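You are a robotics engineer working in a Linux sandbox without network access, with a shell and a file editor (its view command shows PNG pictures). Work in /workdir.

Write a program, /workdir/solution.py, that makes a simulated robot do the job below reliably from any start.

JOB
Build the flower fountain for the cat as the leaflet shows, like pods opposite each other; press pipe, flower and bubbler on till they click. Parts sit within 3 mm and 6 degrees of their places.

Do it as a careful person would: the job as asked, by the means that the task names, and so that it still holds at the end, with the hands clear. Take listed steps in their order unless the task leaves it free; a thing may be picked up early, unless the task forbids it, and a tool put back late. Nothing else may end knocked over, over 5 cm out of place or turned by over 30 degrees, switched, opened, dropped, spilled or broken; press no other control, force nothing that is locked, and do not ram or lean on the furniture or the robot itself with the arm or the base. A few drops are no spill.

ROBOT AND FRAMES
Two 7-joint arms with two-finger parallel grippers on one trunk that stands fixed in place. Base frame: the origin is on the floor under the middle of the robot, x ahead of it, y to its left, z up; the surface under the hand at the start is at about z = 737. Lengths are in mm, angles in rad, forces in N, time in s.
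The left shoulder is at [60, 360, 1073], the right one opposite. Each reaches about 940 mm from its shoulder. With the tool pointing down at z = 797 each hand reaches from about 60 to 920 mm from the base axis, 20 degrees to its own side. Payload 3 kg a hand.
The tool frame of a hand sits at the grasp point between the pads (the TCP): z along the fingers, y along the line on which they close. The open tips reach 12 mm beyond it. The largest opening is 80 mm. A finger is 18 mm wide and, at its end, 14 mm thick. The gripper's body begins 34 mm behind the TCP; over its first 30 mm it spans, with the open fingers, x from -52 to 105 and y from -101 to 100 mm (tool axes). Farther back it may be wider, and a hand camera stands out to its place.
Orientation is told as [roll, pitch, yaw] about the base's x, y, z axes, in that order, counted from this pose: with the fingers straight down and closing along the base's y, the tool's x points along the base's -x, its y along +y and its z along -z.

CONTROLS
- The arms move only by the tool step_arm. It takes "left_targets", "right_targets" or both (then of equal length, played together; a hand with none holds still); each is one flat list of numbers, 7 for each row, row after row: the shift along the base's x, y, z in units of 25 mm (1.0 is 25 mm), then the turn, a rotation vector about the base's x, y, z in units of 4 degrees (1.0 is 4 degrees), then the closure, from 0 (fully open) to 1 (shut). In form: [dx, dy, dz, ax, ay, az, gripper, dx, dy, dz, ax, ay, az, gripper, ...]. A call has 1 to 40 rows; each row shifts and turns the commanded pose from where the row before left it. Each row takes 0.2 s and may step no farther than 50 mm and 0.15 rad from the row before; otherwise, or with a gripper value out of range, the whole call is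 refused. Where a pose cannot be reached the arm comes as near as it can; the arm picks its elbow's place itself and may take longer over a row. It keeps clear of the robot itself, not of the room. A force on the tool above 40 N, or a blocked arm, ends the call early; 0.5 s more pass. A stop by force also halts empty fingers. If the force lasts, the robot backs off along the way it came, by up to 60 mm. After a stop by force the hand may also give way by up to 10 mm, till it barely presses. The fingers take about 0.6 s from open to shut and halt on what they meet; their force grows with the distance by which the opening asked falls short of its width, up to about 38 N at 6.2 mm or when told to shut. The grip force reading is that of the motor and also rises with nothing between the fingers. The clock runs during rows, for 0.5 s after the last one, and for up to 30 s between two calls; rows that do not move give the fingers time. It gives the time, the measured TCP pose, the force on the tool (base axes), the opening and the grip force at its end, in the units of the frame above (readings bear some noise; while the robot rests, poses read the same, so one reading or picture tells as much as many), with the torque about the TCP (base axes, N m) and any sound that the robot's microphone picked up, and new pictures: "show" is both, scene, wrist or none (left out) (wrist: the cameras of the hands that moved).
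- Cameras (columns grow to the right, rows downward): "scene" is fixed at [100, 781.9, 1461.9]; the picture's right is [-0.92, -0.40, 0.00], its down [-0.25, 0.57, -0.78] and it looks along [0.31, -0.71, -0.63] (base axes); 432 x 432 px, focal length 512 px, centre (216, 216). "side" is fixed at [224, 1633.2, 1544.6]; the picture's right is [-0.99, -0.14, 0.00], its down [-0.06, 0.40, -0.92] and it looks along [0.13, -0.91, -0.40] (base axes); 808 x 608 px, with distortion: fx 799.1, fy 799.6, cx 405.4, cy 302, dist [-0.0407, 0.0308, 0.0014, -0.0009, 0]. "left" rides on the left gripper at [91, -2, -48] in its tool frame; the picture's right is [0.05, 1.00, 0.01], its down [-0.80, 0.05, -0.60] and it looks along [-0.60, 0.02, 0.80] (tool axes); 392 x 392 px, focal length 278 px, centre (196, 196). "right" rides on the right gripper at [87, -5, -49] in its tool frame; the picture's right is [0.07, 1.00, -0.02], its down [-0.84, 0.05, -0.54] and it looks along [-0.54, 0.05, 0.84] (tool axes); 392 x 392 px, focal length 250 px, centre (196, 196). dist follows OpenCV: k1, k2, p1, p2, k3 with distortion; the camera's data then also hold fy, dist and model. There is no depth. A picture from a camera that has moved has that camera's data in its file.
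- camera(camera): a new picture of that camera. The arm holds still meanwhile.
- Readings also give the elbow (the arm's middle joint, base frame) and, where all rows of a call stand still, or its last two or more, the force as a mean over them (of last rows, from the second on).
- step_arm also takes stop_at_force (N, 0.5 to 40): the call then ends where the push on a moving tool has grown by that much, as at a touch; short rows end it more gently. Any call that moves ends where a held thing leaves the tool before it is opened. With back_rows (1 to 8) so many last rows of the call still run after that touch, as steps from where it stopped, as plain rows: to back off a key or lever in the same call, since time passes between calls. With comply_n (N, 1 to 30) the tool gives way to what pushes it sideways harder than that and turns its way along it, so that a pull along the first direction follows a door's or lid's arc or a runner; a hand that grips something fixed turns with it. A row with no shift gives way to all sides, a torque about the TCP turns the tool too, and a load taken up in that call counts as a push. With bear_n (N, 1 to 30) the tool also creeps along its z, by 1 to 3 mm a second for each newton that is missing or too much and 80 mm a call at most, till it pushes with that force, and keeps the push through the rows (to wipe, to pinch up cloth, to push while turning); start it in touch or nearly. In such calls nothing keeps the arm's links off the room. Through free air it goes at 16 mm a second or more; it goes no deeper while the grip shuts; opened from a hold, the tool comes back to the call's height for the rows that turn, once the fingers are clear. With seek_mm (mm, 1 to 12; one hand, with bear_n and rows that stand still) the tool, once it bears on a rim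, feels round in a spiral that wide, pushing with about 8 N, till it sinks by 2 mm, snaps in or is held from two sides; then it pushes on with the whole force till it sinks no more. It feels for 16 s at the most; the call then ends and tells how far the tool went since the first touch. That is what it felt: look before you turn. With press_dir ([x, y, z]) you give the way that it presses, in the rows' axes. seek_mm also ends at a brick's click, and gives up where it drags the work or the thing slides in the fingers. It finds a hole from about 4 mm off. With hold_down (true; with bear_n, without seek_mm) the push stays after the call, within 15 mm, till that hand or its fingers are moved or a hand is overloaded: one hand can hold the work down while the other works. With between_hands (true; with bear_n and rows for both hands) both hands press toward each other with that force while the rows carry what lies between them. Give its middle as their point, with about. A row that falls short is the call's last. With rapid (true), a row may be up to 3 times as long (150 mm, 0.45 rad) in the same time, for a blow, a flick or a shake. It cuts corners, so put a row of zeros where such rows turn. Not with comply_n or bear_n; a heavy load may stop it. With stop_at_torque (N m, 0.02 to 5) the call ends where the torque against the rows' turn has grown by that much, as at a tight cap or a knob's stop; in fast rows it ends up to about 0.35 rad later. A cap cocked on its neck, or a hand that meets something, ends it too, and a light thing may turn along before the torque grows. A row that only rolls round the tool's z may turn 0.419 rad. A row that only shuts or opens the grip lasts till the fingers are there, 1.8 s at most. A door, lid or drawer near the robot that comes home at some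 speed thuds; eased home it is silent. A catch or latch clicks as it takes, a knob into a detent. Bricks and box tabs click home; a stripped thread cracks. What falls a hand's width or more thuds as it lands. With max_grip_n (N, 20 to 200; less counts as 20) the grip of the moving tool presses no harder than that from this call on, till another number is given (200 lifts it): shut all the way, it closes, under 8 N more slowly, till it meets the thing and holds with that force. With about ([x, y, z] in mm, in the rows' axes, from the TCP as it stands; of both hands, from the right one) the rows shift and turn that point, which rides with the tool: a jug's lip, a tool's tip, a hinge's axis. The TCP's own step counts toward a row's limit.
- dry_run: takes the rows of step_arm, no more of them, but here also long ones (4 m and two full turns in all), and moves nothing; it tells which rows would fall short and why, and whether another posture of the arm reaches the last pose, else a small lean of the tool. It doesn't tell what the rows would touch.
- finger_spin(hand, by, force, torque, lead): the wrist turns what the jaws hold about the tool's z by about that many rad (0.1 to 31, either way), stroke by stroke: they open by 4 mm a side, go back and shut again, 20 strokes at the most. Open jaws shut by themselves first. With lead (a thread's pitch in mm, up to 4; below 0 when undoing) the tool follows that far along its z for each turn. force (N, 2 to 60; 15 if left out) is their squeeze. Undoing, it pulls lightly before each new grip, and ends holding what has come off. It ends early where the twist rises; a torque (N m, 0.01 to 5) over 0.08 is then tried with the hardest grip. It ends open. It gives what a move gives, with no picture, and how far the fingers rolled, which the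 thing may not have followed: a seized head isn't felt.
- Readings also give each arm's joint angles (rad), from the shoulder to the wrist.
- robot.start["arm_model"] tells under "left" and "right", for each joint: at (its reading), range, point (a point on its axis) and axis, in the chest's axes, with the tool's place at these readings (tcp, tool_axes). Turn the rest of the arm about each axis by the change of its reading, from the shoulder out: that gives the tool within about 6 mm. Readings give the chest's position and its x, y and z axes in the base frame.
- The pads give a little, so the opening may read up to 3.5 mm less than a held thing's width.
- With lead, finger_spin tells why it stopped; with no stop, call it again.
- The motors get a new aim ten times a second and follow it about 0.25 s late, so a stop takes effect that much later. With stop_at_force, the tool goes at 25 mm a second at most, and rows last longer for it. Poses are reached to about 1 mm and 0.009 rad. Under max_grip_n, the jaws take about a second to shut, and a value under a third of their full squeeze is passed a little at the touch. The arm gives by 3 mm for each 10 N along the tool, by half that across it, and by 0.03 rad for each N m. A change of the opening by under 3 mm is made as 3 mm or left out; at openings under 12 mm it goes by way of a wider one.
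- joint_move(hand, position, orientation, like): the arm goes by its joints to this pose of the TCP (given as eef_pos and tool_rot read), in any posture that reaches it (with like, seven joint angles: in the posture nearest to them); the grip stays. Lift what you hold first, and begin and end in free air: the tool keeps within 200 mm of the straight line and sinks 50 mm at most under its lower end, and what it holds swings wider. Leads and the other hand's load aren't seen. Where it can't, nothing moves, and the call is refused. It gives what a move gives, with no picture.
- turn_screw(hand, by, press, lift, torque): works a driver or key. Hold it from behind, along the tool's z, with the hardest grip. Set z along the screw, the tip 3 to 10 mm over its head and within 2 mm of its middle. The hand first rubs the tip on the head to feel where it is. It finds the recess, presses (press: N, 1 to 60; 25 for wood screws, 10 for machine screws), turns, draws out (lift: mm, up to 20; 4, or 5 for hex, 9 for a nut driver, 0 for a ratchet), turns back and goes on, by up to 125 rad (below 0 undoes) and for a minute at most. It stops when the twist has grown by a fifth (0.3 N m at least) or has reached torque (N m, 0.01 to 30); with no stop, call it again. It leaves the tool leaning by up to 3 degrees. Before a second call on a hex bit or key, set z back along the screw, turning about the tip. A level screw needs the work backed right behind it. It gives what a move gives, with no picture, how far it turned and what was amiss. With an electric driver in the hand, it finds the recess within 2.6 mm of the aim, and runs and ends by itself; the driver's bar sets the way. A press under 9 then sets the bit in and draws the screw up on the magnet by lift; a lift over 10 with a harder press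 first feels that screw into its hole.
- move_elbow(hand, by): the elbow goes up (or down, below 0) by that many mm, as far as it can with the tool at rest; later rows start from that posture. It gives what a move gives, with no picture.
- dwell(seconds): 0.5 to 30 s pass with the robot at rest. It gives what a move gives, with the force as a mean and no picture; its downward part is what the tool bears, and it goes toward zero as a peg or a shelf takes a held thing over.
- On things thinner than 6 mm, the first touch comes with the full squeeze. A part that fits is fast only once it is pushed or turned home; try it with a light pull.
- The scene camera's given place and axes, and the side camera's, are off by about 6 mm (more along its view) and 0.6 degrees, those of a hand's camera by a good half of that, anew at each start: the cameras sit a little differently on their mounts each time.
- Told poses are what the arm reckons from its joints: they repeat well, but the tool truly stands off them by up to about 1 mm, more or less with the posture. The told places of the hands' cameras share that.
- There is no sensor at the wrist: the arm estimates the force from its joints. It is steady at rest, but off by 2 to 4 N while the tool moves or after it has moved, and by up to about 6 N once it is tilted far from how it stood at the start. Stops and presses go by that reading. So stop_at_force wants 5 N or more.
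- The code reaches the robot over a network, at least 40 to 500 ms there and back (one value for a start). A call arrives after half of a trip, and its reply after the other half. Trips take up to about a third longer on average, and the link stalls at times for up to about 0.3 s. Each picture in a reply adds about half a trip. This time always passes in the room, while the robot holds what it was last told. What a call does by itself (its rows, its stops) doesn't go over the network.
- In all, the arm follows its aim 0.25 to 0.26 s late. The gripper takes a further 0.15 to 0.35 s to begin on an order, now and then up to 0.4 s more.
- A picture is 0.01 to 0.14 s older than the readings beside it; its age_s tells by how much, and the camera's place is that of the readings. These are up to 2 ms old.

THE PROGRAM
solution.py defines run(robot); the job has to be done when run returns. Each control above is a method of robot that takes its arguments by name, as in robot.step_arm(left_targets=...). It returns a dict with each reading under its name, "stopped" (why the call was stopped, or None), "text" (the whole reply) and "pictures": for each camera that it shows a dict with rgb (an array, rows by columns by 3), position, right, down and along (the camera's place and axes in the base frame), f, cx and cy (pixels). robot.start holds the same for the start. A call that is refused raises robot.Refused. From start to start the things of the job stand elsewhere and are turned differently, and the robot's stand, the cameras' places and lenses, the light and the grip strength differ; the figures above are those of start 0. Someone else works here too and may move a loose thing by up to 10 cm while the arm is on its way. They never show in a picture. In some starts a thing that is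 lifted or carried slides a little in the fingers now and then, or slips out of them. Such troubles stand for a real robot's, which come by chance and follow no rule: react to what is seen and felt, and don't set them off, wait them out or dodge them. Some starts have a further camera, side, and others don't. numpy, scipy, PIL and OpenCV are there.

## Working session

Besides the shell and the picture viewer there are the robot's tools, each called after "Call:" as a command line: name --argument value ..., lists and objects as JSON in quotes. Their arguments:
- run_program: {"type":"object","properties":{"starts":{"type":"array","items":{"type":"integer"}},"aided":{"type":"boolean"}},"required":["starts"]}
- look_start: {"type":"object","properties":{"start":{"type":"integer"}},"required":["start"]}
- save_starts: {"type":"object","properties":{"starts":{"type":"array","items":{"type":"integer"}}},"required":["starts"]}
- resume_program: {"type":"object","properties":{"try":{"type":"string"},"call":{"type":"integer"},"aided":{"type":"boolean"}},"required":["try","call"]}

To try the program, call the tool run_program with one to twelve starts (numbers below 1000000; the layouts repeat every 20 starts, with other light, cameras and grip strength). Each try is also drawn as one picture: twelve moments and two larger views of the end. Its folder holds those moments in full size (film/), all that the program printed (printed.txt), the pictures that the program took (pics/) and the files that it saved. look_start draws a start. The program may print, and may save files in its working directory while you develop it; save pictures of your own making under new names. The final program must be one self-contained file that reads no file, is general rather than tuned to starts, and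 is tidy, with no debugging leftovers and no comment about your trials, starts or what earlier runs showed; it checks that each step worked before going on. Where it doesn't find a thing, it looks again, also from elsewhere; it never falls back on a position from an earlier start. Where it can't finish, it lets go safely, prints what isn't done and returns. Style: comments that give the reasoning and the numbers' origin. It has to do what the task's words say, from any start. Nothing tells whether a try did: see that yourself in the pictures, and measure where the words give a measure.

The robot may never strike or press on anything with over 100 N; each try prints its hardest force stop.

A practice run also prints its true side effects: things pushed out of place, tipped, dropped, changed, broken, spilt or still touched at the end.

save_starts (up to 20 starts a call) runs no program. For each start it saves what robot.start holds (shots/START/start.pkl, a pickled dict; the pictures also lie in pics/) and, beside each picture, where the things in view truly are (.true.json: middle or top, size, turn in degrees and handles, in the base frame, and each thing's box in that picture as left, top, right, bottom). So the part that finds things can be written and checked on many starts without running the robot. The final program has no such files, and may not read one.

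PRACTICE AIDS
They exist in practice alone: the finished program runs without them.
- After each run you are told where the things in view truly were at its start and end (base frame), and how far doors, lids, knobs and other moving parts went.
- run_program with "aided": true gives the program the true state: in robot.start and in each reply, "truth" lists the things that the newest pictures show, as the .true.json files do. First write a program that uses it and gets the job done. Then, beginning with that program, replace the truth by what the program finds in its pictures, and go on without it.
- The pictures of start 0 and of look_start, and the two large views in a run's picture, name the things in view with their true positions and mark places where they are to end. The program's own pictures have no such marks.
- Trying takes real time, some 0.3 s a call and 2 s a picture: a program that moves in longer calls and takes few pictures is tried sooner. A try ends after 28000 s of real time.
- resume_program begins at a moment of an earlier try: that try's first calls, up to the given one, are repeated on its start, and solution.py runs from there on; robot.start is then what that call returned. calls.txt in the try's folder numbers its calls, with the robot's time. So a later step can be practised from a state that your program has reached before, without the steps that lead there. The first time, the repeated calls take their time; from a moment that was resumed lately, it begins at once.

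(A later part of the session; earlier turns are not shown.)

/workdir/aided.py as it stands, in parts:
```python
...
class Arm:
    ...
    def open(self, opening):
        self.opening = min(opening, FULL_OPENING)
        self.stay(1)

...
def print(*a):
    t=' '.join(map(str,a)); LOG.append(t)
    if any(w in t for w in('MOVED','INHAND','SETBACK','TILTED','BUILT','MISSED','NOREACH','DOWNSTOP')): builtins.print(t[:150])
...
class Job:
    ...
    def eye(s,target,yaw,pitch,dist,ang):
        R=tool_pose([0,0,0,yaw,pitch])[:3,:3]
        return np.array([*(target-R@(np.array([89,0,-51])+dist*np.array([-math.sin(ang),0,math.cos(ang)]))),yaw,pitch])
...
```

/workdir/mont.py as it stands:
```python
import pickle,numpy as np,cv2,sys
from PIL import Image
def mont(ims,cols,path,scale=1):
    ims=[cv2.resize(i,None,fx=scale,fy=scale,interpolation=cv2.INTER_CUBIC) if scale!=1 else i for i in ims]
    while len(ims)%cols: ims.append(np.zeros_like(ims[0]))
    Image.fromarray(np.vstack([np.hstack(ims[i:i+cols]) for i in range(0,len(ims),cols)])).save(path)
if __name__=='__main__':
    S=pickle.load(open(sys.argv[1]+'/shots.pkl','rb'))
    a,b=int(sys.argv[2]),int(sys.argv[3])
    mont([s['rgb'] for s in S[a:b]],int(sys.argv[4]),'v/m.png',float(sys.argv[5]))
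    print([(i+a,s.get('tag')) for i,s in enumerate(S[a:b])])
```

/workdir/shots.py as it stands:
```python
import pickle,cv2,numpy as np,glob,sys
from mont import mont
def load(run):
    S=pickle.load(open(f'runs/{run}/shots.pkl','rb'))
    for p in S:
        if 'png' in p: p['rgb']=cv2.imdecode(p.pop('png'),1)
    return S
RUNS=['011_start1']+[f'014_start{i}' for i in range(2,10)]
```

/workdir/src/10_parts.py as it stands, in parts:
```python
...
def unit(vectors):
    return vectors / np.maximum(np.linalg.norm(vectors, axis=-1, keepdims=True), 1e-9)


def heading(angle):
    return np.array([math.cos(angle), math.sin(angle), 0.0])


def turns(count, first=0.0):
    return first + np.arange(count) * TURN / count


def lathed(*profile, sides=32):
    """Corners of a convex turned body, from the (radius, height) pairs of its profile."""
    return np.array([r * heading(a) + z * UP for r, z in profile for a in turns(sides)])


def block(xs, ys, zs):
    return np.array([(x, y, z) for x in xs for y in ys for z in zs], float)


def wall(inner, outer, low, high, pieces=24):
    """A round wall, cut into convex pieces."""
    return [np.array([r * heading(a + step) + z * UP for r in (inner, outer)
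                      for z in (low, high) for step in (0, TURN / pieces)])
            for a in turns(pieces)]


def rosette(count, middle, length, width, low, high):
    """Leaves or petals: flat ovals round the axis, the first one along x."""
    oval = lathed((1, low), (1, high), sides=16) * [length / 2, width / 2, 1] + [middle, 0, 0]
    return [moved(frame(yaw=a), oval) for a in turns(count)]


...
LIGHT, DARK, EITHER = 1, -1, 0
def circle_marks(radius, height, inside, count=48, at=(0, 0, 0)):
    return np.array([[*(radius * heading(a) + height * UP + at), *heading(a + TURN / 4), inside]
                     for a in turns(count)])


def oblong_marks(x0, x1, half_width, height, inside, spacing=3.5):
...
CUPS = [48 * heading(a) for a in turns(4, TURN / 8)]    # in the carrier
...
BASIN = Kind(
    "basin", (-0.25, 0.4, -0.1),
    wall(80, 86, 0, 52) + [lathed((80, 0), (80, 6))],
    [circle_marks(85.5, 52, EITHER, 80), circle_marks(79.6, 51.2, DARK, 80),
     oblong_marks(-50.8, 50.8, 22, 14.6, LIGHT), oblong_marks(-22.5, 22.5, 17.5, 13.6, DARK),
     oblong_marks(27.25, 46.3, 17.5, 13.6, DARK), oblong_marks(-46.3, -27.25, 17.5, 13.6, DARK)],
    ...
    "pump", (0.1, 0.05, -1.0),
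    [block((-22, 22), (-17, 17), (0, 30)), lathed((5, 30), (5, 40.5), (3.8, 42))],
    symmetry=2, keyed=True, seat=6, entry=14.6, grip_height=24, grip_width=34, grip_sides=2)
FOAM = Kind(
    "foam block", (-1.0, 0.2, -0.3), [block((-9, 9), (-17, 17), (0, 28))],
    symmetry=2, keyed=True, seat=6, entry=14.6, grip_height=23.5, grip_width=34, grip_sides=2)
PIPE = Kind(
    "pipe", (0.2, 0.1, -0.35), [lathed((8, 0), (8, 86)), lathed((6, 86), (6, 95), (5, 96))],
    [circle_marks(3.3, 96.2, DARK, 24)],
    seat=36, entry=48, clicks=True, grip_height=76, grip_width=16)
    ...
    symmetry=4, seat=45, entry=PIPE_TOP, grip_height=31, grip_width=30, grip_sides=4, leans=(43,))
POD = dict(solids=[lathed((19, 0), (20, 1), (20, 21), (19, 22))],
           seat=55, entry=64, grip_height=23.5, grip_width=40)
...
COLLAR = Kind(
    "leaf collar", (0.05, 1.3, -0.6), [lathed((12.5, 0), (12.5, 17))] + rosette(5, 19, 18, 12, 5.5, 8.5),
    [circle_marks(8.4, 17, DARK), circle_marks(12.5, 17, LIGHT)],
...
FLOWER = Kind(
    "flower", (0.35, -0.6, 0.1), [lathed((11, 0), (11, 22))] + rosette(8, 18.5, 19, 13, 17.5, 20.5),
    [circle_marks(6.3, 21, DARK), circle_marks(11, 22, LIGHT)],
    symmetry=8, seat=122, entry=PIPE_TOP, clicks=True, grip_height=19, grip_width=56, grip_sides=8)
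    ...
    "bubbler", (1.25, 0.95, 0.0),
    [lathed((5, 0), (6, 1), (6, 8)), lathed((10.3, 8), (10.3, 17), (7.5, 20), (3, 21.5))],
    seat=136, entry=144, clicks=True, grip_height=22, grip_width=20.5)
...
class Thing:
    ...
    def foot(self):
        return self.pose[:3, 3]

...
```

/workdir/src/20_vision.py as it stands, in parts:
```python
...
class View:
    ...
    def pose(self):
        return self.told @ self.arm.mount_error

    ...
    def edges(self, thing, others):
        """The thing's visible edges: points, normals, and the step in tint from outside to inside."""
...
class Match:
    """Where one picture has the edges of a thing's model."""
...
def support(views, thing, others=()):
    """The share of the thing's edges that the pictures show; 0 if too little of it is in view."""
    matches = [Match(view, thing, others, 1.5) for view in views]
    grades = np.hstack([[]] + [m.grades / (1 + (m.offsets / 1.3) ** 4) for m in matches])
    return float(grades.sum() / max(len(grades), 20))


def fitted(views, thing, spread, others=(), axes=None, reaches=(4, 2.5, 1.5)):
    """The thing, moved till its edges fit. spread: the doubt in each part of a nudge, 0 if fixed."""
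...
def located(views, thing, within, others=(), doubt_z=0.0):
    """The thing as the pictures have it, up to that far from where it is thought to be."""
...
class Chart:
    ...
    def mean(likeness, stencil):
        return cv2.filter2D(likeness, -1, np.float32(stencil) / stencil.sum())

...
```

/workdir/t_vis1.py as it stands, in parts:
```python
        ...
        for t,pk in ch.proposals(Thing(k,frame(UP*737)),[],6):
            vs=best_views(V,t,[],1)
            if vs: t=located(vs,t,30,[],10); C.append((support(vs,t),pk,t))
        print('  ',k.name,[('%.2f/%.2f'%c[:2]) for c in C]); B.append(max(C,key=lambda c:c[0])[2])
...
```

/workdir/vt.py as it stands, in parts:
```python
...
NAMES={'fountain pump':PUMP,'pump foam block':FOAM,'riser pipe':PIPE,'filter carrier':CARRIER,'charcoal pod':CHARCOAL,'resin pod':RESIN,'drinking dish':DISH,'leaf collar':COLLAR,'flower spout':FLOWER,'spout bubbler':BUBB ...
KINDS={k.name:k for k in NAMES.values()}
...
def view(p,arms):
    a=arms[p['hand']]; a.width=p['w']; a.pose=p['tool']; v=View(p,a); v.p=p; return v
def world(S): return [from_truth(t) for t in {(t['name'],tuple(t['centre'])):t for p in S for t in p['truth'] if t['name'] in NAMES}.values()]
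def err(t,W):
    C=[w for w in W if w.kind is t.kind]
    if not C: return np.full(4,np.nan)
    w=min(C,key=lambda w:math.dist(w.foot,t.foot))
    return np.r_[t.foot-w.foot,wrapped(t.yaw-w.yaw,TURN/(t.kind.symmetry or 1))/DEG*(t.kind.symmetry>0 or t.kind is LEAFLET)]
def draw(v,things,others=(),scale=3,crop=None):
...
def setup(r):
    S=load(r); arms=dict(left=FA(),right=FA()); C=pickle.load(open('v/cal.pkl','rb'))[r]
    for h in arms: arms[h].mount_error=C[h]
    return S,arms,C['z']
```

```bash
cd /workdir && grep -H -E "MOVED|INHAND|SETBACK" runs/01[14]_*/log.txt | cut -c1-190; cat > a.py <<'E'
from vt import *
for r in RUNS:
    S=load(r); last={}
    W0=None
    seen={}
    for i,p in enumerate(S):
        for t in p['truth']:
            if t['name'] in NAMES and abs(t['foot_top_z'][0]-S[2]['truth'][0]['foot_top_z'][0])<10:
                seen.setdefault(t['name'],{}).setdefault(tuple(np.round(np.array(t['centre'][:2])/8)),[]).append((i,t['centre'][:2]))
    for n,d in seen.items():
        pts=[]
        for k,v in d.items():
            if all(math.dist(v[0][1],q[0][1])>10 for q in pts): pts.append(v)
        if len(pts)>(2 if 'pod' in n or 'foam' in n else 1):
            print(r,n,[(v[0][1],[(j,S[j]['tag'],S[j]['n'],S[j]['t'],S[j]['tool'][:3,3]) for j in (v[0][0],v[-1][0])]) for v in pts])
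E
python a.py
```

```text
runs/011_start1/log.txt:  INHAND lift [1.  0.  0.1] {'name': 'pump foam block', 'centre': [352.0, -177.0, 789.0], 'size': [18.0, 34.0, 28.0], 'yaw': -52.0, 'tilt': 2, 'foot_top_z': [775.0, 8
runs/011_start1/log.txt:  INHAND over [-0.1  0.3  0.2] {'name': 'pump foam block', 'centre': [509.0, -6.0, 789.0], 'size': [18.0, 34.0, 28.0], 'yaw': 52.0, 'tilt': 2, 'foot_top_z': [775.0, 8
runs/011_start1/log.txt:  INHAND over [-0.3 -1.3  0.4] {'name': 'pump foam block', 'centre': [554.0, 51.0, 789.0], 'size': [18.0, 34.0, 28.0], 'yaw': 52.0, 'tilt': 2, 'foot_top_z': [775.0, 8
runs/011_start1/log.txt:SETBACK the right arm fell short: out of reach
runs/014_start2/log.txt:SETBACK no plan
runs/014_start2/log.txt:SETBACK no plan
runs/014_start2/log.txt:SETBACK no plan
runs/014_start2/log.txt:SETBACK no plan
runs/014_start3/log.txt:  INHAND over pump [-0.3  0.  -5. ] tilt 0 dyaw 0 w 33.2 t 117.5
runs/014_start3/log.txt:BASINMOVED [644. -84. 744.] [640. -89. 744.] 145.8
runs/014_start3/log.txt:SETBACK basin moved
runs/014_start3/log.txt:  INHAND over foam block [-0.2 -0.1 -1.8] tilt 0 dyaw -0 w 24.8 t 205.9
runs/014_start3/log.txt:  INHAND over drinking dish [-0.5  0.4 -3. ] tilt 0 dyaw 0 w 26.8 t 484.5
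runs/014_start4/log.txt:  INHAND over foam block [-0.4 -0.4 -3.5] tilt 0 dyaw 0 w 25.6 t 183.2
runs/014_start5/log.txt:SETBACK the right arm fell short: stopped in row 7 (right hand): the held thing left the tool; the commanded pose is now the measured one
runs/014_start7/log.txt:  INHAND over foam block [-0.1  0.2 -2.2] tilt 0 dyaw -0 w 25.8 t 201.4
runs/014_start7/log.txt:  INHAND lift filter carrier [-0.2 -0.8 -1.9] tilt 1 dyaw -1 w 29.6 t 286.6
runs/014_start7/log.txt:  INHAND over filter carrier [-0.  -1.1 -4.3] tilt 0 dyaw -5 w 29.2 t 291.4
runs/014_start7/log.txt:BASINMOVED [513. 116. 742.] [511. 116. 742.] 339.1
runs/014_start7/log.txt:SETBACK basin moved
runs/014_start8/log.txt:SETBACK no look
runs/014_start8/log.txt:SETBACK no look
runs/014_start8/log.txt:SETBACK no look
runs/014_start8/log.txt:SETBACK no look
runs/014_start9/log.txt:BASINMOVED [688. -94. 748.] [687. -92. 748.] 204.8
runs/014_start9/log.txt:SETBACK basin moved
runs/014_start9/log.txt:MOVED 331.8 resin pod [ 421. -280.  748.] [ 2. 55.  0.] dyaw 0
runs/014_start9/log.txt:SETBACK moved
011_start1 fountain pump [([373.0, 27.0], [(0, 'survey', 0, 7.1, array([ 479.8,  430.3, 1060.1])), (26, 'ref', 0, 107.7, array([373.6,  26.4, 770.4]))]), ([531.0, 22.0], [(29, 'after', 0, 123.0, array([530.4,  21. , 846.8])), (119, 'after', 12, 612.2, array([529.2,  24.2, 946.9]))])]
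011_start1 pump foam block [([352.0, -177.0], [(0, 'survey', 0, 7.1, array([ 479.8,  430.3, 1060.1])), (33, 'ref', 1, 150.4, array([ 352.2, -176.9,  770.8]))]), ([412.0, 360.0], [(0, 'survey', 0, 7.1, array([ 479.8,  430.3, 1060.1])), (39, 'open', 2, 182.9, array([411.6, 359.7, 771.4]))]), ([509.0, -7.0], [(36, 'after', 1, 167.1, array([508.3,  -7. , 847. ])), (119, 'after', 12, 612.2, array([529.2,  24.2, 946.9]))]), ([554.0, 51.0], [(43, 'after', 2, 203.8, array([553.7,  50.8, 847.2])), (119, 'after', 12, 612.2, array([529.2,  24.2, 946.9]))])]
014_start2 fountain pump [([403.0, -7.0], [(0, 'survey', 0, 6.5, array([ 479.9,  430.3, 1059.5])), (27, 'ref', 0, 113.0, array([402.7,  -6.3, 755.2]))]), ([605.0, 88.0], [(30, 'after', 0, 126.6, array([604.2,  87.3, 830.2])), (38, 'after', 1, 160.4, array([603.4,  50.2, 830.6]))])]
014_start2 pump foam block [([399.0, 309.0], [(0, 'survey', 0, 6.5, array([ 479.9,  430.3, 1059.5])), (35, 'ref', 1, 144.1, array([399.1, 308.9, 755.2]))]), ([748.0, 64.0], [(0, 'survey', 0, 6.5, array([ 479.9,  430.3, 1059.5])), (38, 'after', 1, 160.4, array([603.4,  50.2, 830.6]))]), ([605.0, 52.0], [(38, 'after', 1, 160.4, array([603.4,  50.2, 830.6])), (38, 'after', 1, 160.4, array([603.4,  50.2, 830.6]))])]
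014_start3 fountain pump [([473.0, -92.0], [(0, 'survey', 0, 8.1, array([ 479.8,  430.1, 1059.9])), (28, 'ref', 0, 112.4, array([472.4, -92.5, 769.1]))]), ([640.0, -90.0], [(31, 'after', 0, 143.2, array([640.4, -91.8, 844. ])), (132, 'after', 12, 631.4, array([640.8, -89.2, 947.6]))])]
014_start3 pump foam block [([478.0, -297.0], [(0, 'survey', 0, 8.1, array([ 479.8,  430.1, 1059.9])), (37, 'ref', 1, 163.5, array([ 478.5, -297.3,  768. ]))]), ([457.0, -392.0], [(0, 'survey', 0, 8.1, array([ 479.8,  430.1, 1059.9])), (45, 'ref', 2, 198.7, array([ 456.6, -392.1,  767.7]))]), ([622.0, -122.0], [(40, 'after', 1, 181.3, array([ 622.8, -122.1,  843.3])), (132, 'after', 12, 631.4, array([640.8, -89.2, 947.6]))]), ([657.0, -56.0], [(48, 'after', 2, 216.4, array([656.8, -56.9, 843.5])), (132, 'after', 12, 631.4, array([640.8, -89.2, 947.6]))])]
014_start4 fountain pump [([548.0, 362.0], [(0, 'survey', 0, 6.5, array([ 479.7,  429.9, 1060.3])), (28, 'ref', 0, 115.6, array([548. , 362.2, 772.2]))]), ([608.0, -18.0], [(31, 'after', 0, 128.8, array([608.5, -18. , 848.2])), (131, 'after', 12, 625.1, array([609. , -18. , 953.1]))])]
014_start4 pump foam block [([371.0, -6.0], [(0, 'survey', 0, 6.5, array([ 479.7,  429.9, 1060.3])), (36, 'ref', 1, 147.2, array([370.9,  -6. , 772.3]))]), ([413.0, -252.0], [(0, 'survey', 0, 6.5, array([ 479.7,  429.9, 1060.3])), (44, 'ref', 2, 177.0, array([ 413.2, -251.7,  771.6]))]), ([614.0, -54.0], [(39, 'after', 1, 159.3, array([613.2, -54. , 848.8])), (131, 'after', 12, 625.1, array([609. , -18. , 953.1]))]), ([602.0, 18.0], [(47, 'after', 2, 193.0, array([601.6,  19. , 848.8])), (131, 'after', 12, 625.1, array([609. , -18. , 953.1]))])]
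014_start5 fountain pump [([645.0, -297.0], [(0, 'survey', 0, 6.5, array([ 479.6,  429.9, 1060.1])), (23, 'ref', 0, 89.0, array([ 645.3, -296.5,  762.7]))]), ([749.0, -72.0], [(26, 'after', 0, 101.5, array([749.1, -71.9, 838.4])), (48, 'lift', 3, 177.1, array([ 678.2, -425.2,  851.2]))])]
014_start5 pump foam block [([541.0, -44.0], [(0, 'survey', 0, 6.5, array([ 479.6,  429.9, 1060.1])), (31, 'ref', 1, 117.1, array([540.9, -44.1, 762.9]))]), ([498.0, -7.0], [(0, 'survey', 0, 6.5, array([ 479.6,  429.9, 1060.1])), (39, 'ref', 2, 145.6, array([498.1,  -7.1, 763.2]))]), ([724.0, -100.0], [(34, 'after', 1, 129.4, array([723.4, -99.1, 838.2])), (48, 'lift', 3, 177.1, array([ 678.2, -425.2,  851.2]))]), ([774.0, -45.0], [(42, 'after', 2, 160.3, array([774.2, -45.3, 839.1])), (48, 'lift', 3, 177.1, array([ 678.2, -425.2,  851.2]))])]
014_start6 fountain pump [([332.0, 424.0], [(0, 'survey', 0, 7.9, array([ 480.3,  430.3, 1060.2])), (26, 'ref', 0, 129.8, array([332.8, 423.7, 756.7]))]), ([564.0, 201.0], [(29, 'after', 0, 151.3, array([564.9, 200.6, 830.8])), (129, 'after', 12, 668.0, array([564.2, 200.5, 936. ]))])]
014_start6 pump foam block [([471.0, 110.0], [(0, 'survey', 0, 7.9, array([ 480.3,  430.3, 1060.2])), (34, 'ref', 1, 171.8, array([471.7, 109.8, 755.1]))]), ([399.0, 611.0], [(0, 'survey', 0, 7.9, array([ 480.3,  430.3, 1060.2])), (42, 'ref', 2, 209.0, array([398. , 611.3, 753.8]))]), ([591.0, 176.0], [(37, 'after', 1, 187.8, array([591.7, 176.2, 830.8])), (129, 'after', 12, 668.0, array([564.2, 200.5, 936. ]))]), ([537.0, 226.0], [(45, 'after', 2, 225.4, array([535.7, 227. , 830.8])), (129, 'after', 12, 668.0, array([564.2, 200.5, 936. ]))])]
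014_start7 fountain pump [([335.0, 188.0], [(0, 'survey', 0, 9.5, array([ 480.9,  428.4, 1060.8])), (27, 'ref', 0, 111.2, array([335.5, 188.3, 766.2]))]), ([513.0, 116.0], [(30, 'after', 0, 124.2, array([512.8, 116.2, 839.2])), (131, 'after', 12, 647.0, array([511.7, 115.9, 946.2]))])]
014_start7 pump foam block [([312.0, 534.0], [(0, 'survey', 0, 9.5, array([ 480.9,  428.4, 1060.8])), (35, 'ref', 1, 154.2, array([312.4, 534.2, 767. ]))]), ([390.0, -7.0], [(0, 'survey', 0, 9.5, array([ 480.9,  428.4, 1060.8])), (43, 'ref', 2, 193.8, array([390.3,  -7.2, 766. ]))]), ([492.0, 85.0], [(38, 'after', 1, 169.7, array([492.1,  84.8, 842.2])), (63, 'idle', 4, 291.4, array([ 431.6, -613.9, 1012. ]))]), ([533.0, 147.0], [(46, 'after', 2, 211.8, array([532.6, 146.5, 842.1])), (63, 'idle', 4, 291.4, array([ 431.6, -613.9, 1012. ]))])]
014_start8 fountain pump [([524.0, 55.0], [(0, 'survey', 0, 6.8, array([ 479.7,  429.7, 1060.3])), (25, 'ref', 0, 109.5, array([523.8,  54.9, 761.6]))]), ([726.0, 69.0], [(28, 'after', 0, 122.8, array([725.6,  69.7, 837.4])), (60, 'site', 4, 251.6, array([710.7,  83. , 890.2]))])]
014_start8 pump foam block [([548.0, 11.0], [(0, 'survey', 0, 6.8, array([ 479.7,  429.7, 1060.3])), (33, 'ref', 1, 140.9, array([548.2,  11.3, 761.4]))]), ([443.0, 125.0], [(0, 'survey', 0, 6.8, array([ 479.7,  429.7, 1060.3])), (41, 'ref', 2, 170.9, array([442.4, 125.8, 762.2]))]), ([755.0, 46.0], [(36, 'after', 1, 156.8, array([754.2,  47.1, 837.7])), (60, 'site', 4, 251.6, array([710.7,  83. , 890.2]))]), ([697.0, 94.0], [(44, 'after', 2, 185.3, array([696.7,  94.9, 838.1])), (60, 'site', 4, 251.6, array([710.7,  83. , 890.2]))])]
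014_start9 fountain pump [([520.0, -13.0], [(0, 'survey', 0, 6.7, array([ 479.2,  430.3, 1060.1])), (25, 'ref', 0, 91.5, array([520.2, -13.1, 773.2]))]), ([687.0, -94.0], [(28, 'after', 0, 106.1, array([687.4, -94.3, 847.8])), (131, 'after', 12, 548.0, array([686.3, -92.5, 951.4]))])]
014_start9 pump foam block [([622.0, 235.0], [(0, 'survey', 0, 6.7, array([ 479.2,  430.3, 1060.1])), (33, 'ref', 1, 121.3, array([620.6, 235. , 774.4]))]), ([679.0, 292.0], [(0, 'survey', 0, 6.7, array([ 479.2,  430.3, 1060.1])), (41, 'ref', 2, 161.0, array([679. , 291.5, 771.8]))]), ([702.0, -128.0], [(36, 'after', 1, 134.9, array([ 701.6, -126.6,  847.9])), (131, 'after', 12, 548.0, array([686.3, -92.5, 951.4]))]), ([673.0, -57.0], [(44, 'after', 2, 192.3, array([672.3, -54.9, 846.5])), (131, 'after', 12, 548.0, array([686.3, -92.5, 951.4]))])]
014_start9 resin pod [([421.0, -280.0], [(0, 'survey', 0, 6.7, array([ 479.2,  430.3, 1060.1])), (72, 'site', 6, 328.0, array([708.3, -40. , 906.7]))]), ([526.0, 245.0], [(0, 'survey', 0, 6.7, array([ 479.2,  430.3, 1060.1])), (94, 'ref', 8, 408.1, array([525.5, 244.7, 771.7]))]), ([423.0, -225.0], [(73, 'part', 6, 331.8, array([ 392.5, -227.4,  813.4])), (78, 'ref', 6, 349.4, array([ 423.3, -225.5,  773.1]))])]
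```

```bash
cd /workdir
sed -i 's/vs=best_views(V,t,\[\],1)/vs=best_views(V,t,[],1)/; s/located(vs,t,30,\[\],10)/located(vs,t,20,[],10)/' t_vis1.py && python t_vis1.py 2>&1 | grep -E "carrier|basin|dish" | sed 's/\/0\.[0-9]*//g' | paste - - - | tr -d "', " ; cat > t_vis3.py <<'E'
from vt import *
rng=np.random.default_rng(0)
R={}
for r in RUNS:
    S,arms,z=setup(r)
    for i,p in enumerate(S):
        if p['tag'] in('part','hover','open'):
            v=view(p,arms); W=world([p]); k=KINDS[p['thing'][0]]; t=Thing(k,p['thing'][1].copy())
            if abs(err(t,W)[:2]).max()>3 or np.isnan(err(t,W)[0]): continue
            O=[w for w in W if math.dist(w.foot,t.foot)>5]
            t.pose[2,3]=z+8*(k is PIPE); t.pose[:2,3]+=rng.normal(0,1.5,2)
            t0=time.time(); f=located([v],t,6,O); e=err(f,W); su=support([v],f,O)
            R.setdefault((p['tag'],k.name),[]).append([*e[[0,1,3]],su,time.time()-t0])
            if np.hypot(*e[:2])>2 or su<.55: print(r,i,p['tag'],k.name,e,'%.2f'%su)
for k in sorted(R):
    a=np.array(R[k]); print(k,len(a),'rms',np.sqrt((a[:,:3]**2).mean(0)),'su %.2f min %.2f t %.2f'%(a[:,3].mean(),a[:,3].min(),a[:,4].mean()))
E
python t_vis3.py
```

```text
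basin[0.950.380.600.200.25]	filtercarrier[0.400.370.950.170.28]	drinkingdish[0.990.470.340.200.170.18]
basin[0.970.410.370.150.20]	filtercarrier[0.940.350.410.140.210.35]	drinkingdish[0.970.590.420.120.350.16]
basin[0.390.540.960.260.230.27]	filtercarrier[0.330.740.330.180.27]	drinkingdish[0.980.450.380.250.07]
basin[0.350.960.570.210.250.22]	filtercarrier[0.320.320.930.160.280.14]	drinkingdish[0.980.470.350.120.240.11]
basin[0.950.660.430.140.220.29]	filtercarrier[0.310.870.330.170.330.28]	drinkingdish[0.910.540.290.160.260.26]
basin[0.350.620.960.320.360.09]	filtercarrier[0.330.930.400.220.04]	drinkingdish[0.990.520.430.220.08]
basin[0.980.680.390.180.210.17]	filtercarrier[0.910.370.320.150.180.32]	drinkingdish[0.560.990.410.140.140.28]
basin[0.960.390.660.230.190.40]	filtercarrier[0.370.900.410.170.210.35]	drinkingdish[0.990.550.490.160.170.31]
basin[0.350.980.690.310.310.17]	filtercarrier[0.320.360.920.220.270.26]	drinkingdish[0.980.490.320.250.250.25]
011_start1 24 part pump [-0.05 -0.56 -0.75 -0.33] 0.50
011_start1 25 open pump [ 1.82 -0.3  -0.75 -1.93] 0.55
011_start1 51 part pipe [  1.8    1.67 -28.75   0.  ] 0.46
011_start1 52 open pipe [ -9.     6.59 -28.75   0.  ] 0.35
014_start2 24 part pump [-0.56  0.97 -0.44 -0.35] 0.48
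014_start2 25 hover pump [ 0.04  1.36 -0.44  0.06] 0.50
014_start2 26 open pump [-0.06  2.75 -0.44  6.76] 0.58
014_start3 25 part pump [-0.96 -0.28 -0.41 -0.13] 0.53
014_start3 26 hover pump [ 0.44 -2.55 -0.41  0.38] 0.65
014_start3 27 open pump [-1.31 -2.03 -0.41 -0.28] 0.51
014_start3 34 part foam block [-0.4  -0.51 -0.41  1.13] 0.54
014_start3 93 hover resin pod [ 0.28 -2.3  -0.41  0.  ] 0.83
014_start3 94 open resin pod [ 0.49 -2.47 -0.41  0.  ] 0.66
014_start4 25 part pump [-0.08 -0.68 -0.07 -0.1 ] 0.48
014_start4 26 hover pump [ 1.39 -0.18 -0.07  0.26] 0.49
014_start4 27 open pump [ 1.85 -0.89 -0.07  1.44] 0.57
014_start4 43 open foam block [ 0.45 -1.37 -0.07  0.09] 0.54
014_start5 21 hover pump [ 0.12 -0.79 -1.27 -1.88] 0.52
014_start5 22 open pump [ 1.26 -1.09 -1.27  0.39] 0.53
014_start6 25 open pump [ 1.9  -0.84 -0.59  2.33] 0.65
014_start6 49 open pipe [ 4.39  1.92 -0.59  0.  ] 0.72
014_start7 26 open pump [ 0.11  2.61 -1.05 -1.55] 0.76
014_start8 24 open pump [ 2.73 -0.88 -1.4  -0.96] 0.64
014_start8 31 hover foam block [ 1.59 -1.64 -1.4   0.45] 0.69
014_start8 32 open foam block [ 1.81 -1.81 -1.4  -0.16] 0.67
014_start9 24 open pump [-0.39  2.43 -1.16  0.85] 0.67
014_start9 84 hover charcoal pod [ 2.15 -0.73 -1.16  0.  ] 0.95
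014_start9 85 open charcoal pod [ 2.45 -0.46 -1.16  0.  ] 0.92
014_start9 111 open leaf collar [ 2.29  0.73 -1.16  1.46] 0.69
('hover', 'bubbler') 5 rms [0.26 0.45 0.  ] su 0.83 min 0.78 t 0.01
('hover', 'charcoal pod') 10 rms [1.01 0.5  0.  ] su 0.92 min 0.75 t 0.01
('hover', 'drinking dish') 5 rms [0.68 0.6  0.22] su 0.76 min 0.67 t 0.08
('hover', 'filter carrier') 5 rms [0.49 0.32 0.39] su 0.93 min 0.90 t 0.26
('hover', 'flower') 5 rms [0.62 0.55 0.44] su 0.68 min 0.64 t 0.12
('hover', 'foam block') 15 rms [1.03 0.97 0.58] su 0.68 min 0.59 t 0.18
('hover', 'leaf collar') 5 rms [0.84 0.22 0.9 ] su 0.68 min 0.62 t 0.19
('hover', 'pipe') 7 rms [1.06 0.49 0.  ] su 0.80 min 0.72 t 0.01
('hover', 'pump') 8 rms [0.73 1.46 0.79] su 0.58 min 0.49 t 0.31
('hover', 'resin pod') 10 rms [0.75 0.99 0.  ] su 0.87 min 0.82 t 0.01
('open', 'bubbler') 6 rms [0.28 0.35 0.  ] su 0.81 min 0.74 t 0.02
('open', 'charcoal pod') 12 rms [1.1  0.65 0.  ] su 0.90 min 0.74 t 0.02
('open', 'drinking dish') 6 rms [0.73 0.56 0.23] su 0.77 min 0.66 t 0.09
('open', 'filter carrier') 6 rms [0.51 0.42 0.4 ] su 0.90 min 0.71 t 0.36
('open', 'flower') 6 rms [0.96 0.51 0.74] su 0.61 min 0.55 t 0.17
('open', 'foam block') 17 rms [1.16 1.   2.87] su 0.69 min 0.54 t 0.31
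('open', 'leaf collar') 6 rms [1.13 0.44 2.12] su 0.71 min 0.67 t 0.23
('open', 'pipe') 9 rms [3.5  2.31 0.  ] su 0.75 min 0.35 t 0.02
('open', 'pump') 9 rms [1.54 1.76 2.61] su 0.61 min 0.51 t 0.56
('open', 'resin pod') 12 rms [0.8  1.02 0.  ] su 0.86 min 0.66 t 0.02
('part', 'bubbler') 6 rms [0.32 0.34 0.  ] su 0.91 min 0.84 t 0.01
('part', 'charcoal pod') 12 rms [0.64 0.34 0.  ] su 0.98 min 0.95 t 0.01
('part', 'drinking dish') 6 rms [0.36 0.46 0.24] su 0.96 min 0.93 t 0.05
('part', 'filter carrier') 6 rms [0.43 0.37 0.39] su 0.92 min 0.90 t 0.18
('part', 'flower') 6 rms [0.24 0.26 0.33] su 0.72 min 0.68 t 0.11
('part', 'foam block') 17 rms [0.48 0.46 0.48] su 0.80 min 0.54 t 0.14
('part', 'leaf collar') 6 rms [0.59 0.37 0.46] su 0.83 min 0.79 t 0.15
('part', 'pipe') 9 rms [0.79 0.66 0.  ] su 0.76 min 0.46 t 0.01
('part', 'pump') 9 rms [0.53 0.59 0.28] su 0.58 min 0.48 t 0.31
('part', 'resin pod') 12 rms [0.54 0.43 0.  ] su 0.88 min 0.79 t 0.01
```

```bash
cd /workdir && cat > a.py <<'E'
from vt import *
I=[]
r=sys.argv[1]; tags=sys.argv[2].split(','); kinds=sys.argv[3].split(',')
S,arms,z=setup(r)
for tag in tags:
  for kn in kinds:
    p=[p for p in S if p['tag']==tag and p['thing'] and p['thing'][0].startswith(kn)][0]
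    v=view(p,arms); W=world([p]); k=KINDS[p['thing'][0]]; t=Thing(k,p['thing'][1].copy())
    O=[w for w in W if math.dist(w.foot,t.foot)>5]
    f=located([v],t,4,O); sc=min(5,330/(2*math.hypot(k.radius,k.height/2)*v.focal/math.dist(v.eye,f.middle)))
    I.append(draw(v,[f],O,sc,380))
mont(I,len(kinds),'v/m.png')
E
python a.py 014_start4 part,hover,open pump,foam,pipe,flower
```

```text
(no output)
```

View /workdir/v/m.png

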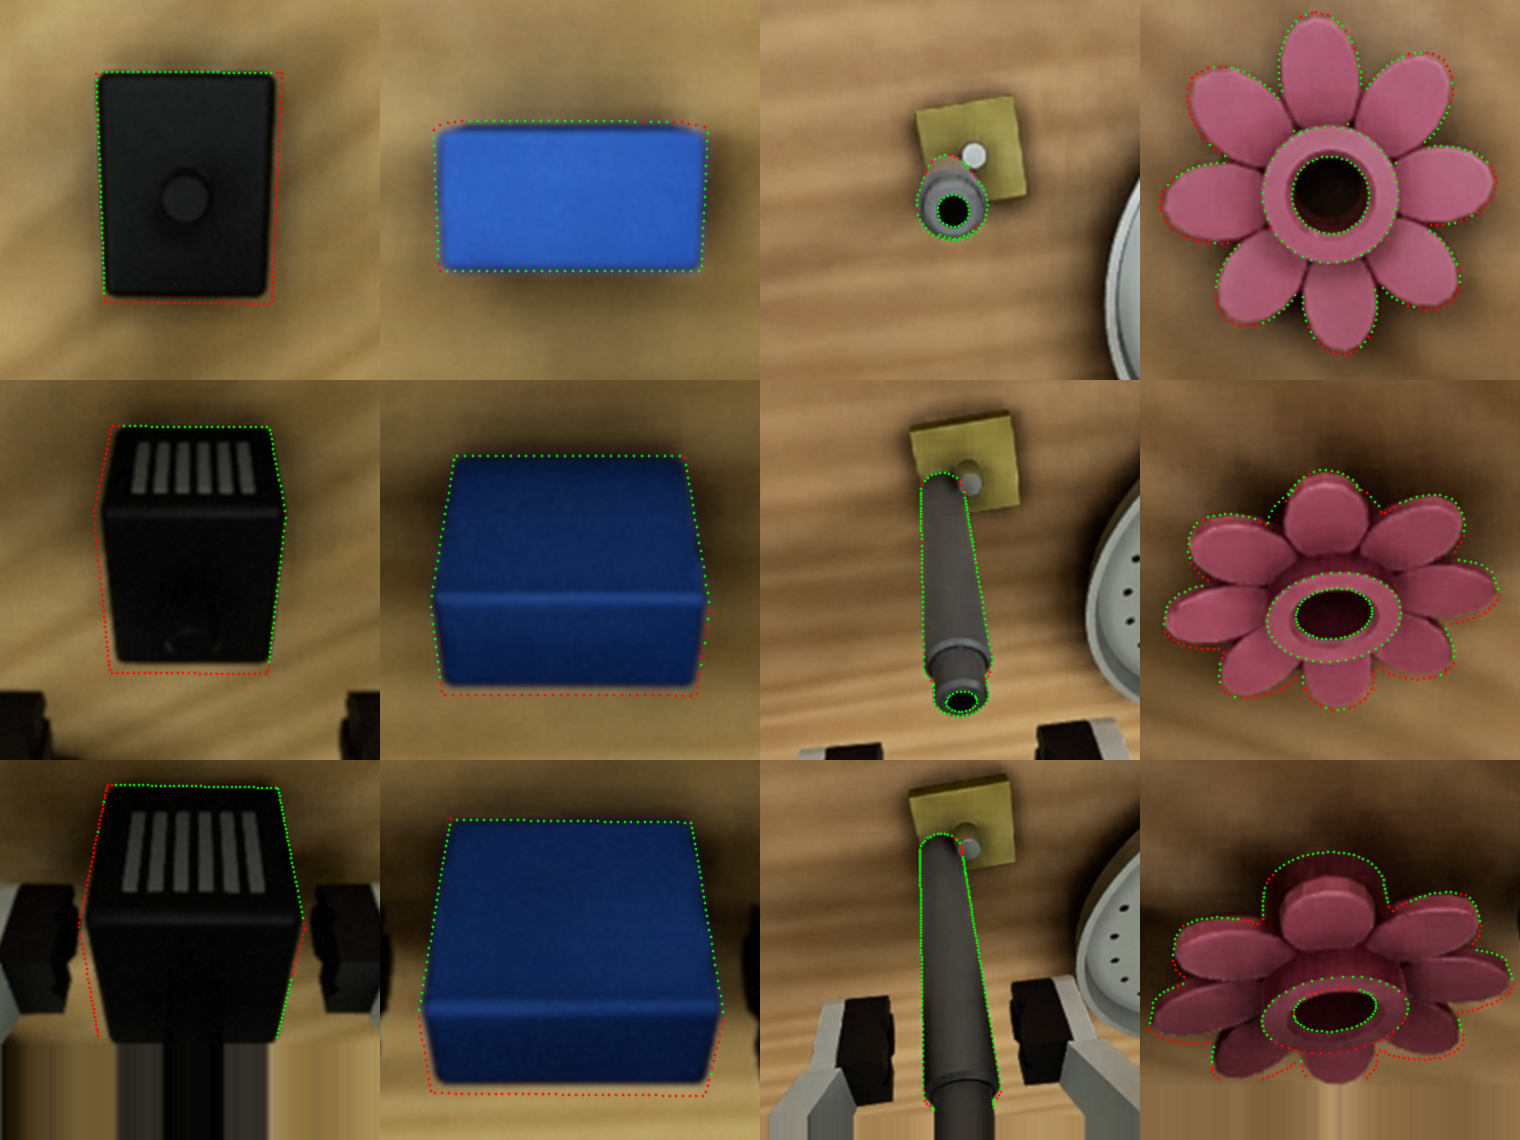

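```bash
cd /workdir && python - <<'E'
s=open('src/10_parts.py').read()
s=s.replace('''def wall(inner''','''def cushion(half_x, half_y, height, rounding):
    """Corners of a block with rounded edges."""
    core = block((-half_x, half_x), (-half_y, half_y), (0, height))
    octant = unit(block((0, 1), (0, 1), (0, 1))[1:])
    return np.vstack([c + np.sign(c - core.mean(0)) * rounding * (octant - 1) for c in core])


def wall(inner''')
open('src/10_parts.py','w').write(s)
E
cat > refine.py <<'E'
from vt import *
import dataclasses as dc
M={
'pump':(lambda a,b,h,r:dict(solids=[cushion(a,b,h,r),lathed((5,30),(5,40.5),(3.8,42))],marks=[]),[21.8,16.8,30,2]),
'foam block':(lambda a,b,h,r:dict(solids=[cushion(a,b,h,r)],marks=[]),[9,17,28,2]),
'pipe':(lambda r,h,r2,h2,r3,r4,h4:dict(solids=[lathed((r,0),(r,h-.7),(r-.7,h)),lathed((r2,h),(r2,h2),(r3,96))],marks=[circle_marks(r4,h4,DARK,24)]),[8,86,6,95,5,3.3,96.2]),
'charcoal pod':(lambda r,b,h:dict(solids=[lathed((r-b,0),(r,b),(r,h-b),(r-b,h))],marks=[]),[20,1,22]),
'resin pod':(lambda r,b,h:dict(solids=[lathed((r-b,0),(r,b),(r,h-b),(r-b,h))],marks=[]),[20,1,22]),
'leaf collar':(lambda r,h,m,l,w,lo,hi,ri,hi2,ro,ho:dict(solids=[lathed((r,0),(r,h))]+rosette(5,m,l,w,lo,hi),marks=[circle_marks(ri,hi2,DARK),circle_marks(ro,ho,LIGHT)]),[12.5,17,19,18,12,5.5,8.5,8.4,17,12.5,17]),
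'flower':(lambda r,h,m,l,w,lo,hi,ri,hi2,ro,ho:dict(solids=[lathed((r,0),(r,h))]+rosette(8,m,l,w,lo,hi),marks=[circle_marks(ri,hi2,DARK),circle_marks(ro,ho,LIGHT)]),[11,22,18.5,19,13,17.5,20.5,6.3,21,11,22]),
'bubbler':(lambda rp,r,h0,h1,r2,h2,h3:dict(solids=[lathed((rp-1,0),(rp,1),(rp,h0)),lathed((r,h0),(r,h1),(r2,h2),(3,h3))],marks=[]),[6,10.3,8,17,7.5,20,21.5]),
}
D={}
for r in RUNS[1:]:
    S,arms,z=setup(r)
    for i,p in enumerate(S):
        if p['tag']=='open' and p['thing'][0] in sys.argv[1:]:
            k=KINDS[p['thing'][0]]; t=Thing(k,p['thing'][1].copy()); t.pose[2,3]=z+8*(k is PIPE)
            V=[view(q,arms) for q in S[i-2:i+1]]
            D.setdefault(k.name,[]).append((V,located(V[:1],t,3)))
for name in sys.argv[1:]:
    f,x=M[name]; x=np.array(x,float)
    def score(x,fit=False):
        k=dc.replace(KINDS[name],**f(*x)); tot=[]; dz=[]
        for V,t in D[name]:
            u=fitted(V,Thing(k,t.pose),(3,3,1,0,0,.1*(k.symmetry>0)),reaches=(3,2)); dz.append(u.foot[2]-t.foot[2])
            ms=[Match(v,u,(),2) for v in V]; tot.append(np.mean(np.hstack([m.grades*np.exp(-m.offsets**2/1.5) for m in ms])))
        return (np.mean(tot),np.mean(dz),np.std(dz)) if fit else np.mean(tot)
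    print(name,np.array(score(x,1)))
    for d in(.5,.3,.25):
        for j in range(len(x)):
            e=np.eye(len(x))[j]*d; a,b,c=score(x-e),score(x),score(x+e)
            x+=e*(np.clip((c-a)/(2*(2*b-a-c)),-1.5,1.5) if 2*b-a-c>1e-4 else np.sign(c-a)*(abs(c-a)>1e-3))
    print('  ',x,np.array(score(x,1)),flush=True)
E
(OMP_NUM_THREADS=1 python refine.py pump "foam block" pipe "leaf collar" > /tmp/r1.txt 2>&1 &  OMP_NUM_THREADS=1 python refine.py "charcoal pod" "resin pod" flower bubbler > /tmp/r2.txt 2>&1; wait); cat /tmp/r1.txt /tmp/r2.txt
```

```text
pump [0.9  0.28 0.48]
   [21.75 16.79 29.71  2.06] [0.91 0.56 0.5 ]
foam block [0.86 0.61 0.34]
   [ 8.99 17.02 28.49  1.93] [0.89 0.05 0.36]
pipe [0.7  0.24 0.28]
   [ 7.81 86.04  5.93 94.97  5.03  3.3  96.14] [0.73 0.34 0.32]
leaf collar [0.65 0.15 0.36]
   [12.6  16.87 18.85 17.02 12.28  5.24  7.5   8.39 17.02 12.55 16.99] [0.75 0.23 0.37]
charcoal pod [0.85 0.22 0.43]
   [19.84  1.04 21.94] [0.89 0.5  0.44]
resin pod [0.77 0.53 0.31]
   [19.91  1.19 22.  ] [0.78 0.73 0.28]
flower [0.54 0.11 0.27]
   [11.12 22.11 18.29 18.25 12.41 17.15 19.68  6.2  21.01 11.04 21.89] [0.76 0.71 0.32]
bubbler [0.72 0.4  0.3 ]
   [ 6.29 10.55  7.17 16.52  7.46 20.01 20.98] [0.84 0.65 0.1 ]
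```

```bash
cd /workdir && python - <<'E'
s=open('src/10_parts.py').read()
s=s.replace('[block((-22, 22), (-17, 17), (0, 30)), lathed','[cushion(21.8, 16.8, 29.8, 2), lathed')
s=s.replace('[block((-9, 9), (-17, 17), (0, 28))]','[cushion(9, 17, 28.2, 2)]')
s=s.replace('[lathed((8, 0), (8, 86)), lathed((6, 86), (6, 95), (5, 96))],','\n    [lathed((7.85, 0), (7.85, 85.3), (7.2, 86)), lathed((6, 86), (6, 95), (5, 96))],').replace('-0.35), \n','-0.35),\n').replace('circle_marks(3.3, 96.2,','circle_marks(3.3, 96,')
s=s.replace('lathed((19, 0), (20, 1), (20, 21), (19, 22))','lathed((18.8, 0), (19.9, 1), (19.9, 21), (18.8, 22))')
s=s.replace('rosette(5, 19, 18, 12, 5.5, 8.5)','rosette(5, 18.8, 17, 12.3, 5, 7.4)')
s=s.replace('rosette(8, 18.5, 19, 13, 17.5, 20.5)','rosette(8, 18.3, 18.3, 12.4, 17.2, 19.7)').replace('circle_marks(6.3, 21,','circle_marks(6.2, 21,')
s=s.replace('[lathed((5, 0), (6, 1), (6, 8)), lathed((10.3, 8), (10.3, 17), (7.5, 20), (3, 21.5))]','[lathed((5, 0), (6, 1), (6, 7.5)), lathed((10.5, 7.5), (10.5, 16.5), (7.5, 20), (3, 21.2))]')
open('src/10_parts.py','w').write(s)
E
cat > refine2.py <<'E'
from vt import *
M={
'basin':(lambda r1,h1,r2,h2,x,y,h3,x2,y2,h4,x3,x4:[circle_marks(r1,h1, EITHER, 80), circle_marks(r2,h2, DARK, 80),oblong_marks(-x,x,y,h3, LIGHT), oblong_marks(-x2,x2,y2,h4, DARK),oblong_marks(x3,x4,y2,h4, DARK), oblong_marks(-x4,-x3,y2,h4, DARK)],[85.5,52,79.6,51.2,50.8,22,14.6,22.5,17.5,13.6,27.25,46.3]),
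'filter carrier':(lambda r1,h1,r2,h2,r3,h3,r4,h4,r5,h5:[circle_marks(r1,h1, DARK), circle_marks(r2,h2, EITHER),circle_marks(r3,h3, LIGHT, 80)]+ [circle_marks(r4,h4, DARK, 32, cup) for cup in CUPS]+ [circle_marks(r5,h5, LIGHT, 32, cup) for cup in CUPS],[8.75,32.8,15,32.8,85.1,33.7,20.6,17.3,24,18.7]),
'drinking dish':(lambda r1,h1,r2,h2,r3,h3,r4,h4,R:[circle_marks(r1,h1, DARK), circle_marks(r2,h2, DARK, 80),circle_marks(r3,h3, LIGHT, 80)]+ [circle_marks(r4,h4, DARK, 8, R * heading(a)) for a in turns(24)],[8.6,30,85.7,19.5,89,19.5,2,10.3,68]),
}
D={}
for r in RUNS[1:]:
    S,arms,z=setup(r); W=world([p for p in S if p['tag']=='cal'])
    b=[w for w in W if w.kind is BASIN][0]
    for h in arms:
        V=[view(p,arms) for p in S if p['tag']=='cal' and p['hand']==h][::2]
        if len(V)>2 and len(D.get('basin',[]))<9: D.setdefault('basin',[]).append((V,b))
    for i,p in enumerate(S):
        if p['tag']=='open' and p['thing'][0] in M:
            k=KINDS[p['thing'][0]]; t=Thing(k,p['thing'][1].copy())
            D.setdefault(k.name,[]).append(([view(q,arms) for q in S[i-2:i+1]],t))
for name in sys.argv[1:]:
    f,x=M[name]; x=np.array(x,float); k=KINDS[name]
    def score(x,fit=False):
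        k.marks=np.vstack(f(*x)); tot=[]; dz=[]
        for V,t in D[name]:
            u=fitted(V,t,(3,3,2,0,0,.1),reaches=(3,2)); dz.append(u.foot[2]-t.foot[2])
            ms=[Match(v,u,(),2) for v in V]; tot.append(np.mean(np.hstack([m.grades*np.exp(-m.offsets**2/1.5) for m in ms])))
        return (np.mean(tot),np.mean(dz),np.std(dz)) if fit else np.mean(tot)
    print(name,np.array(score(x,1)))
    for d in(.4,.3):
        for j in range(len(x)):
            e=np.eye(len(x))[j]*d; a,b,c=score(x-e),score(x),score(x+e)
            x+=e*(np.clip((c-a)/(2*(2*b-a-c)),-1.5,1.5) if 2*b-a-c>1e-4 else np.sign(c-a)*(abs(c-a)>1e-3))
    print('  ',x,np.array(score(x,1)),flush=True)
E
(OMP_NUM_THREADS=1 python refine2.py basin > /tmp/r1.txt 2>&1 &  OMP_NUM_THREADS=1 python refine2.py "filter carrier" "drinking dish" > /tmp/r2.txt 2>&1; wait); cat /tmp/r1.txt /tmp/r2.txt
```

```text
basin [ 0.88 -0.76  0.43]
   [85.56 51.94 79.62 51.18 50.79 22.04 14.78 22.46 17.46 13.47 27.36 46.31] [ 0.88 -0.78  0.43]
filter carrier [ 0.84 -0.33  0.63]
   [ 8.66 33.4  15.06 33.08 85.08 33.57 20.61 17.05 24.08 18.66] [ 0.86 -0.33  0.61]
drinking dish [ 0.82 -0.21  0.35]
   [ 8.64 30.04 85.53 19.86 89.04 20.08  2.04 10.12 68.  ] [ 0.88 -0.22  0.37]
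```

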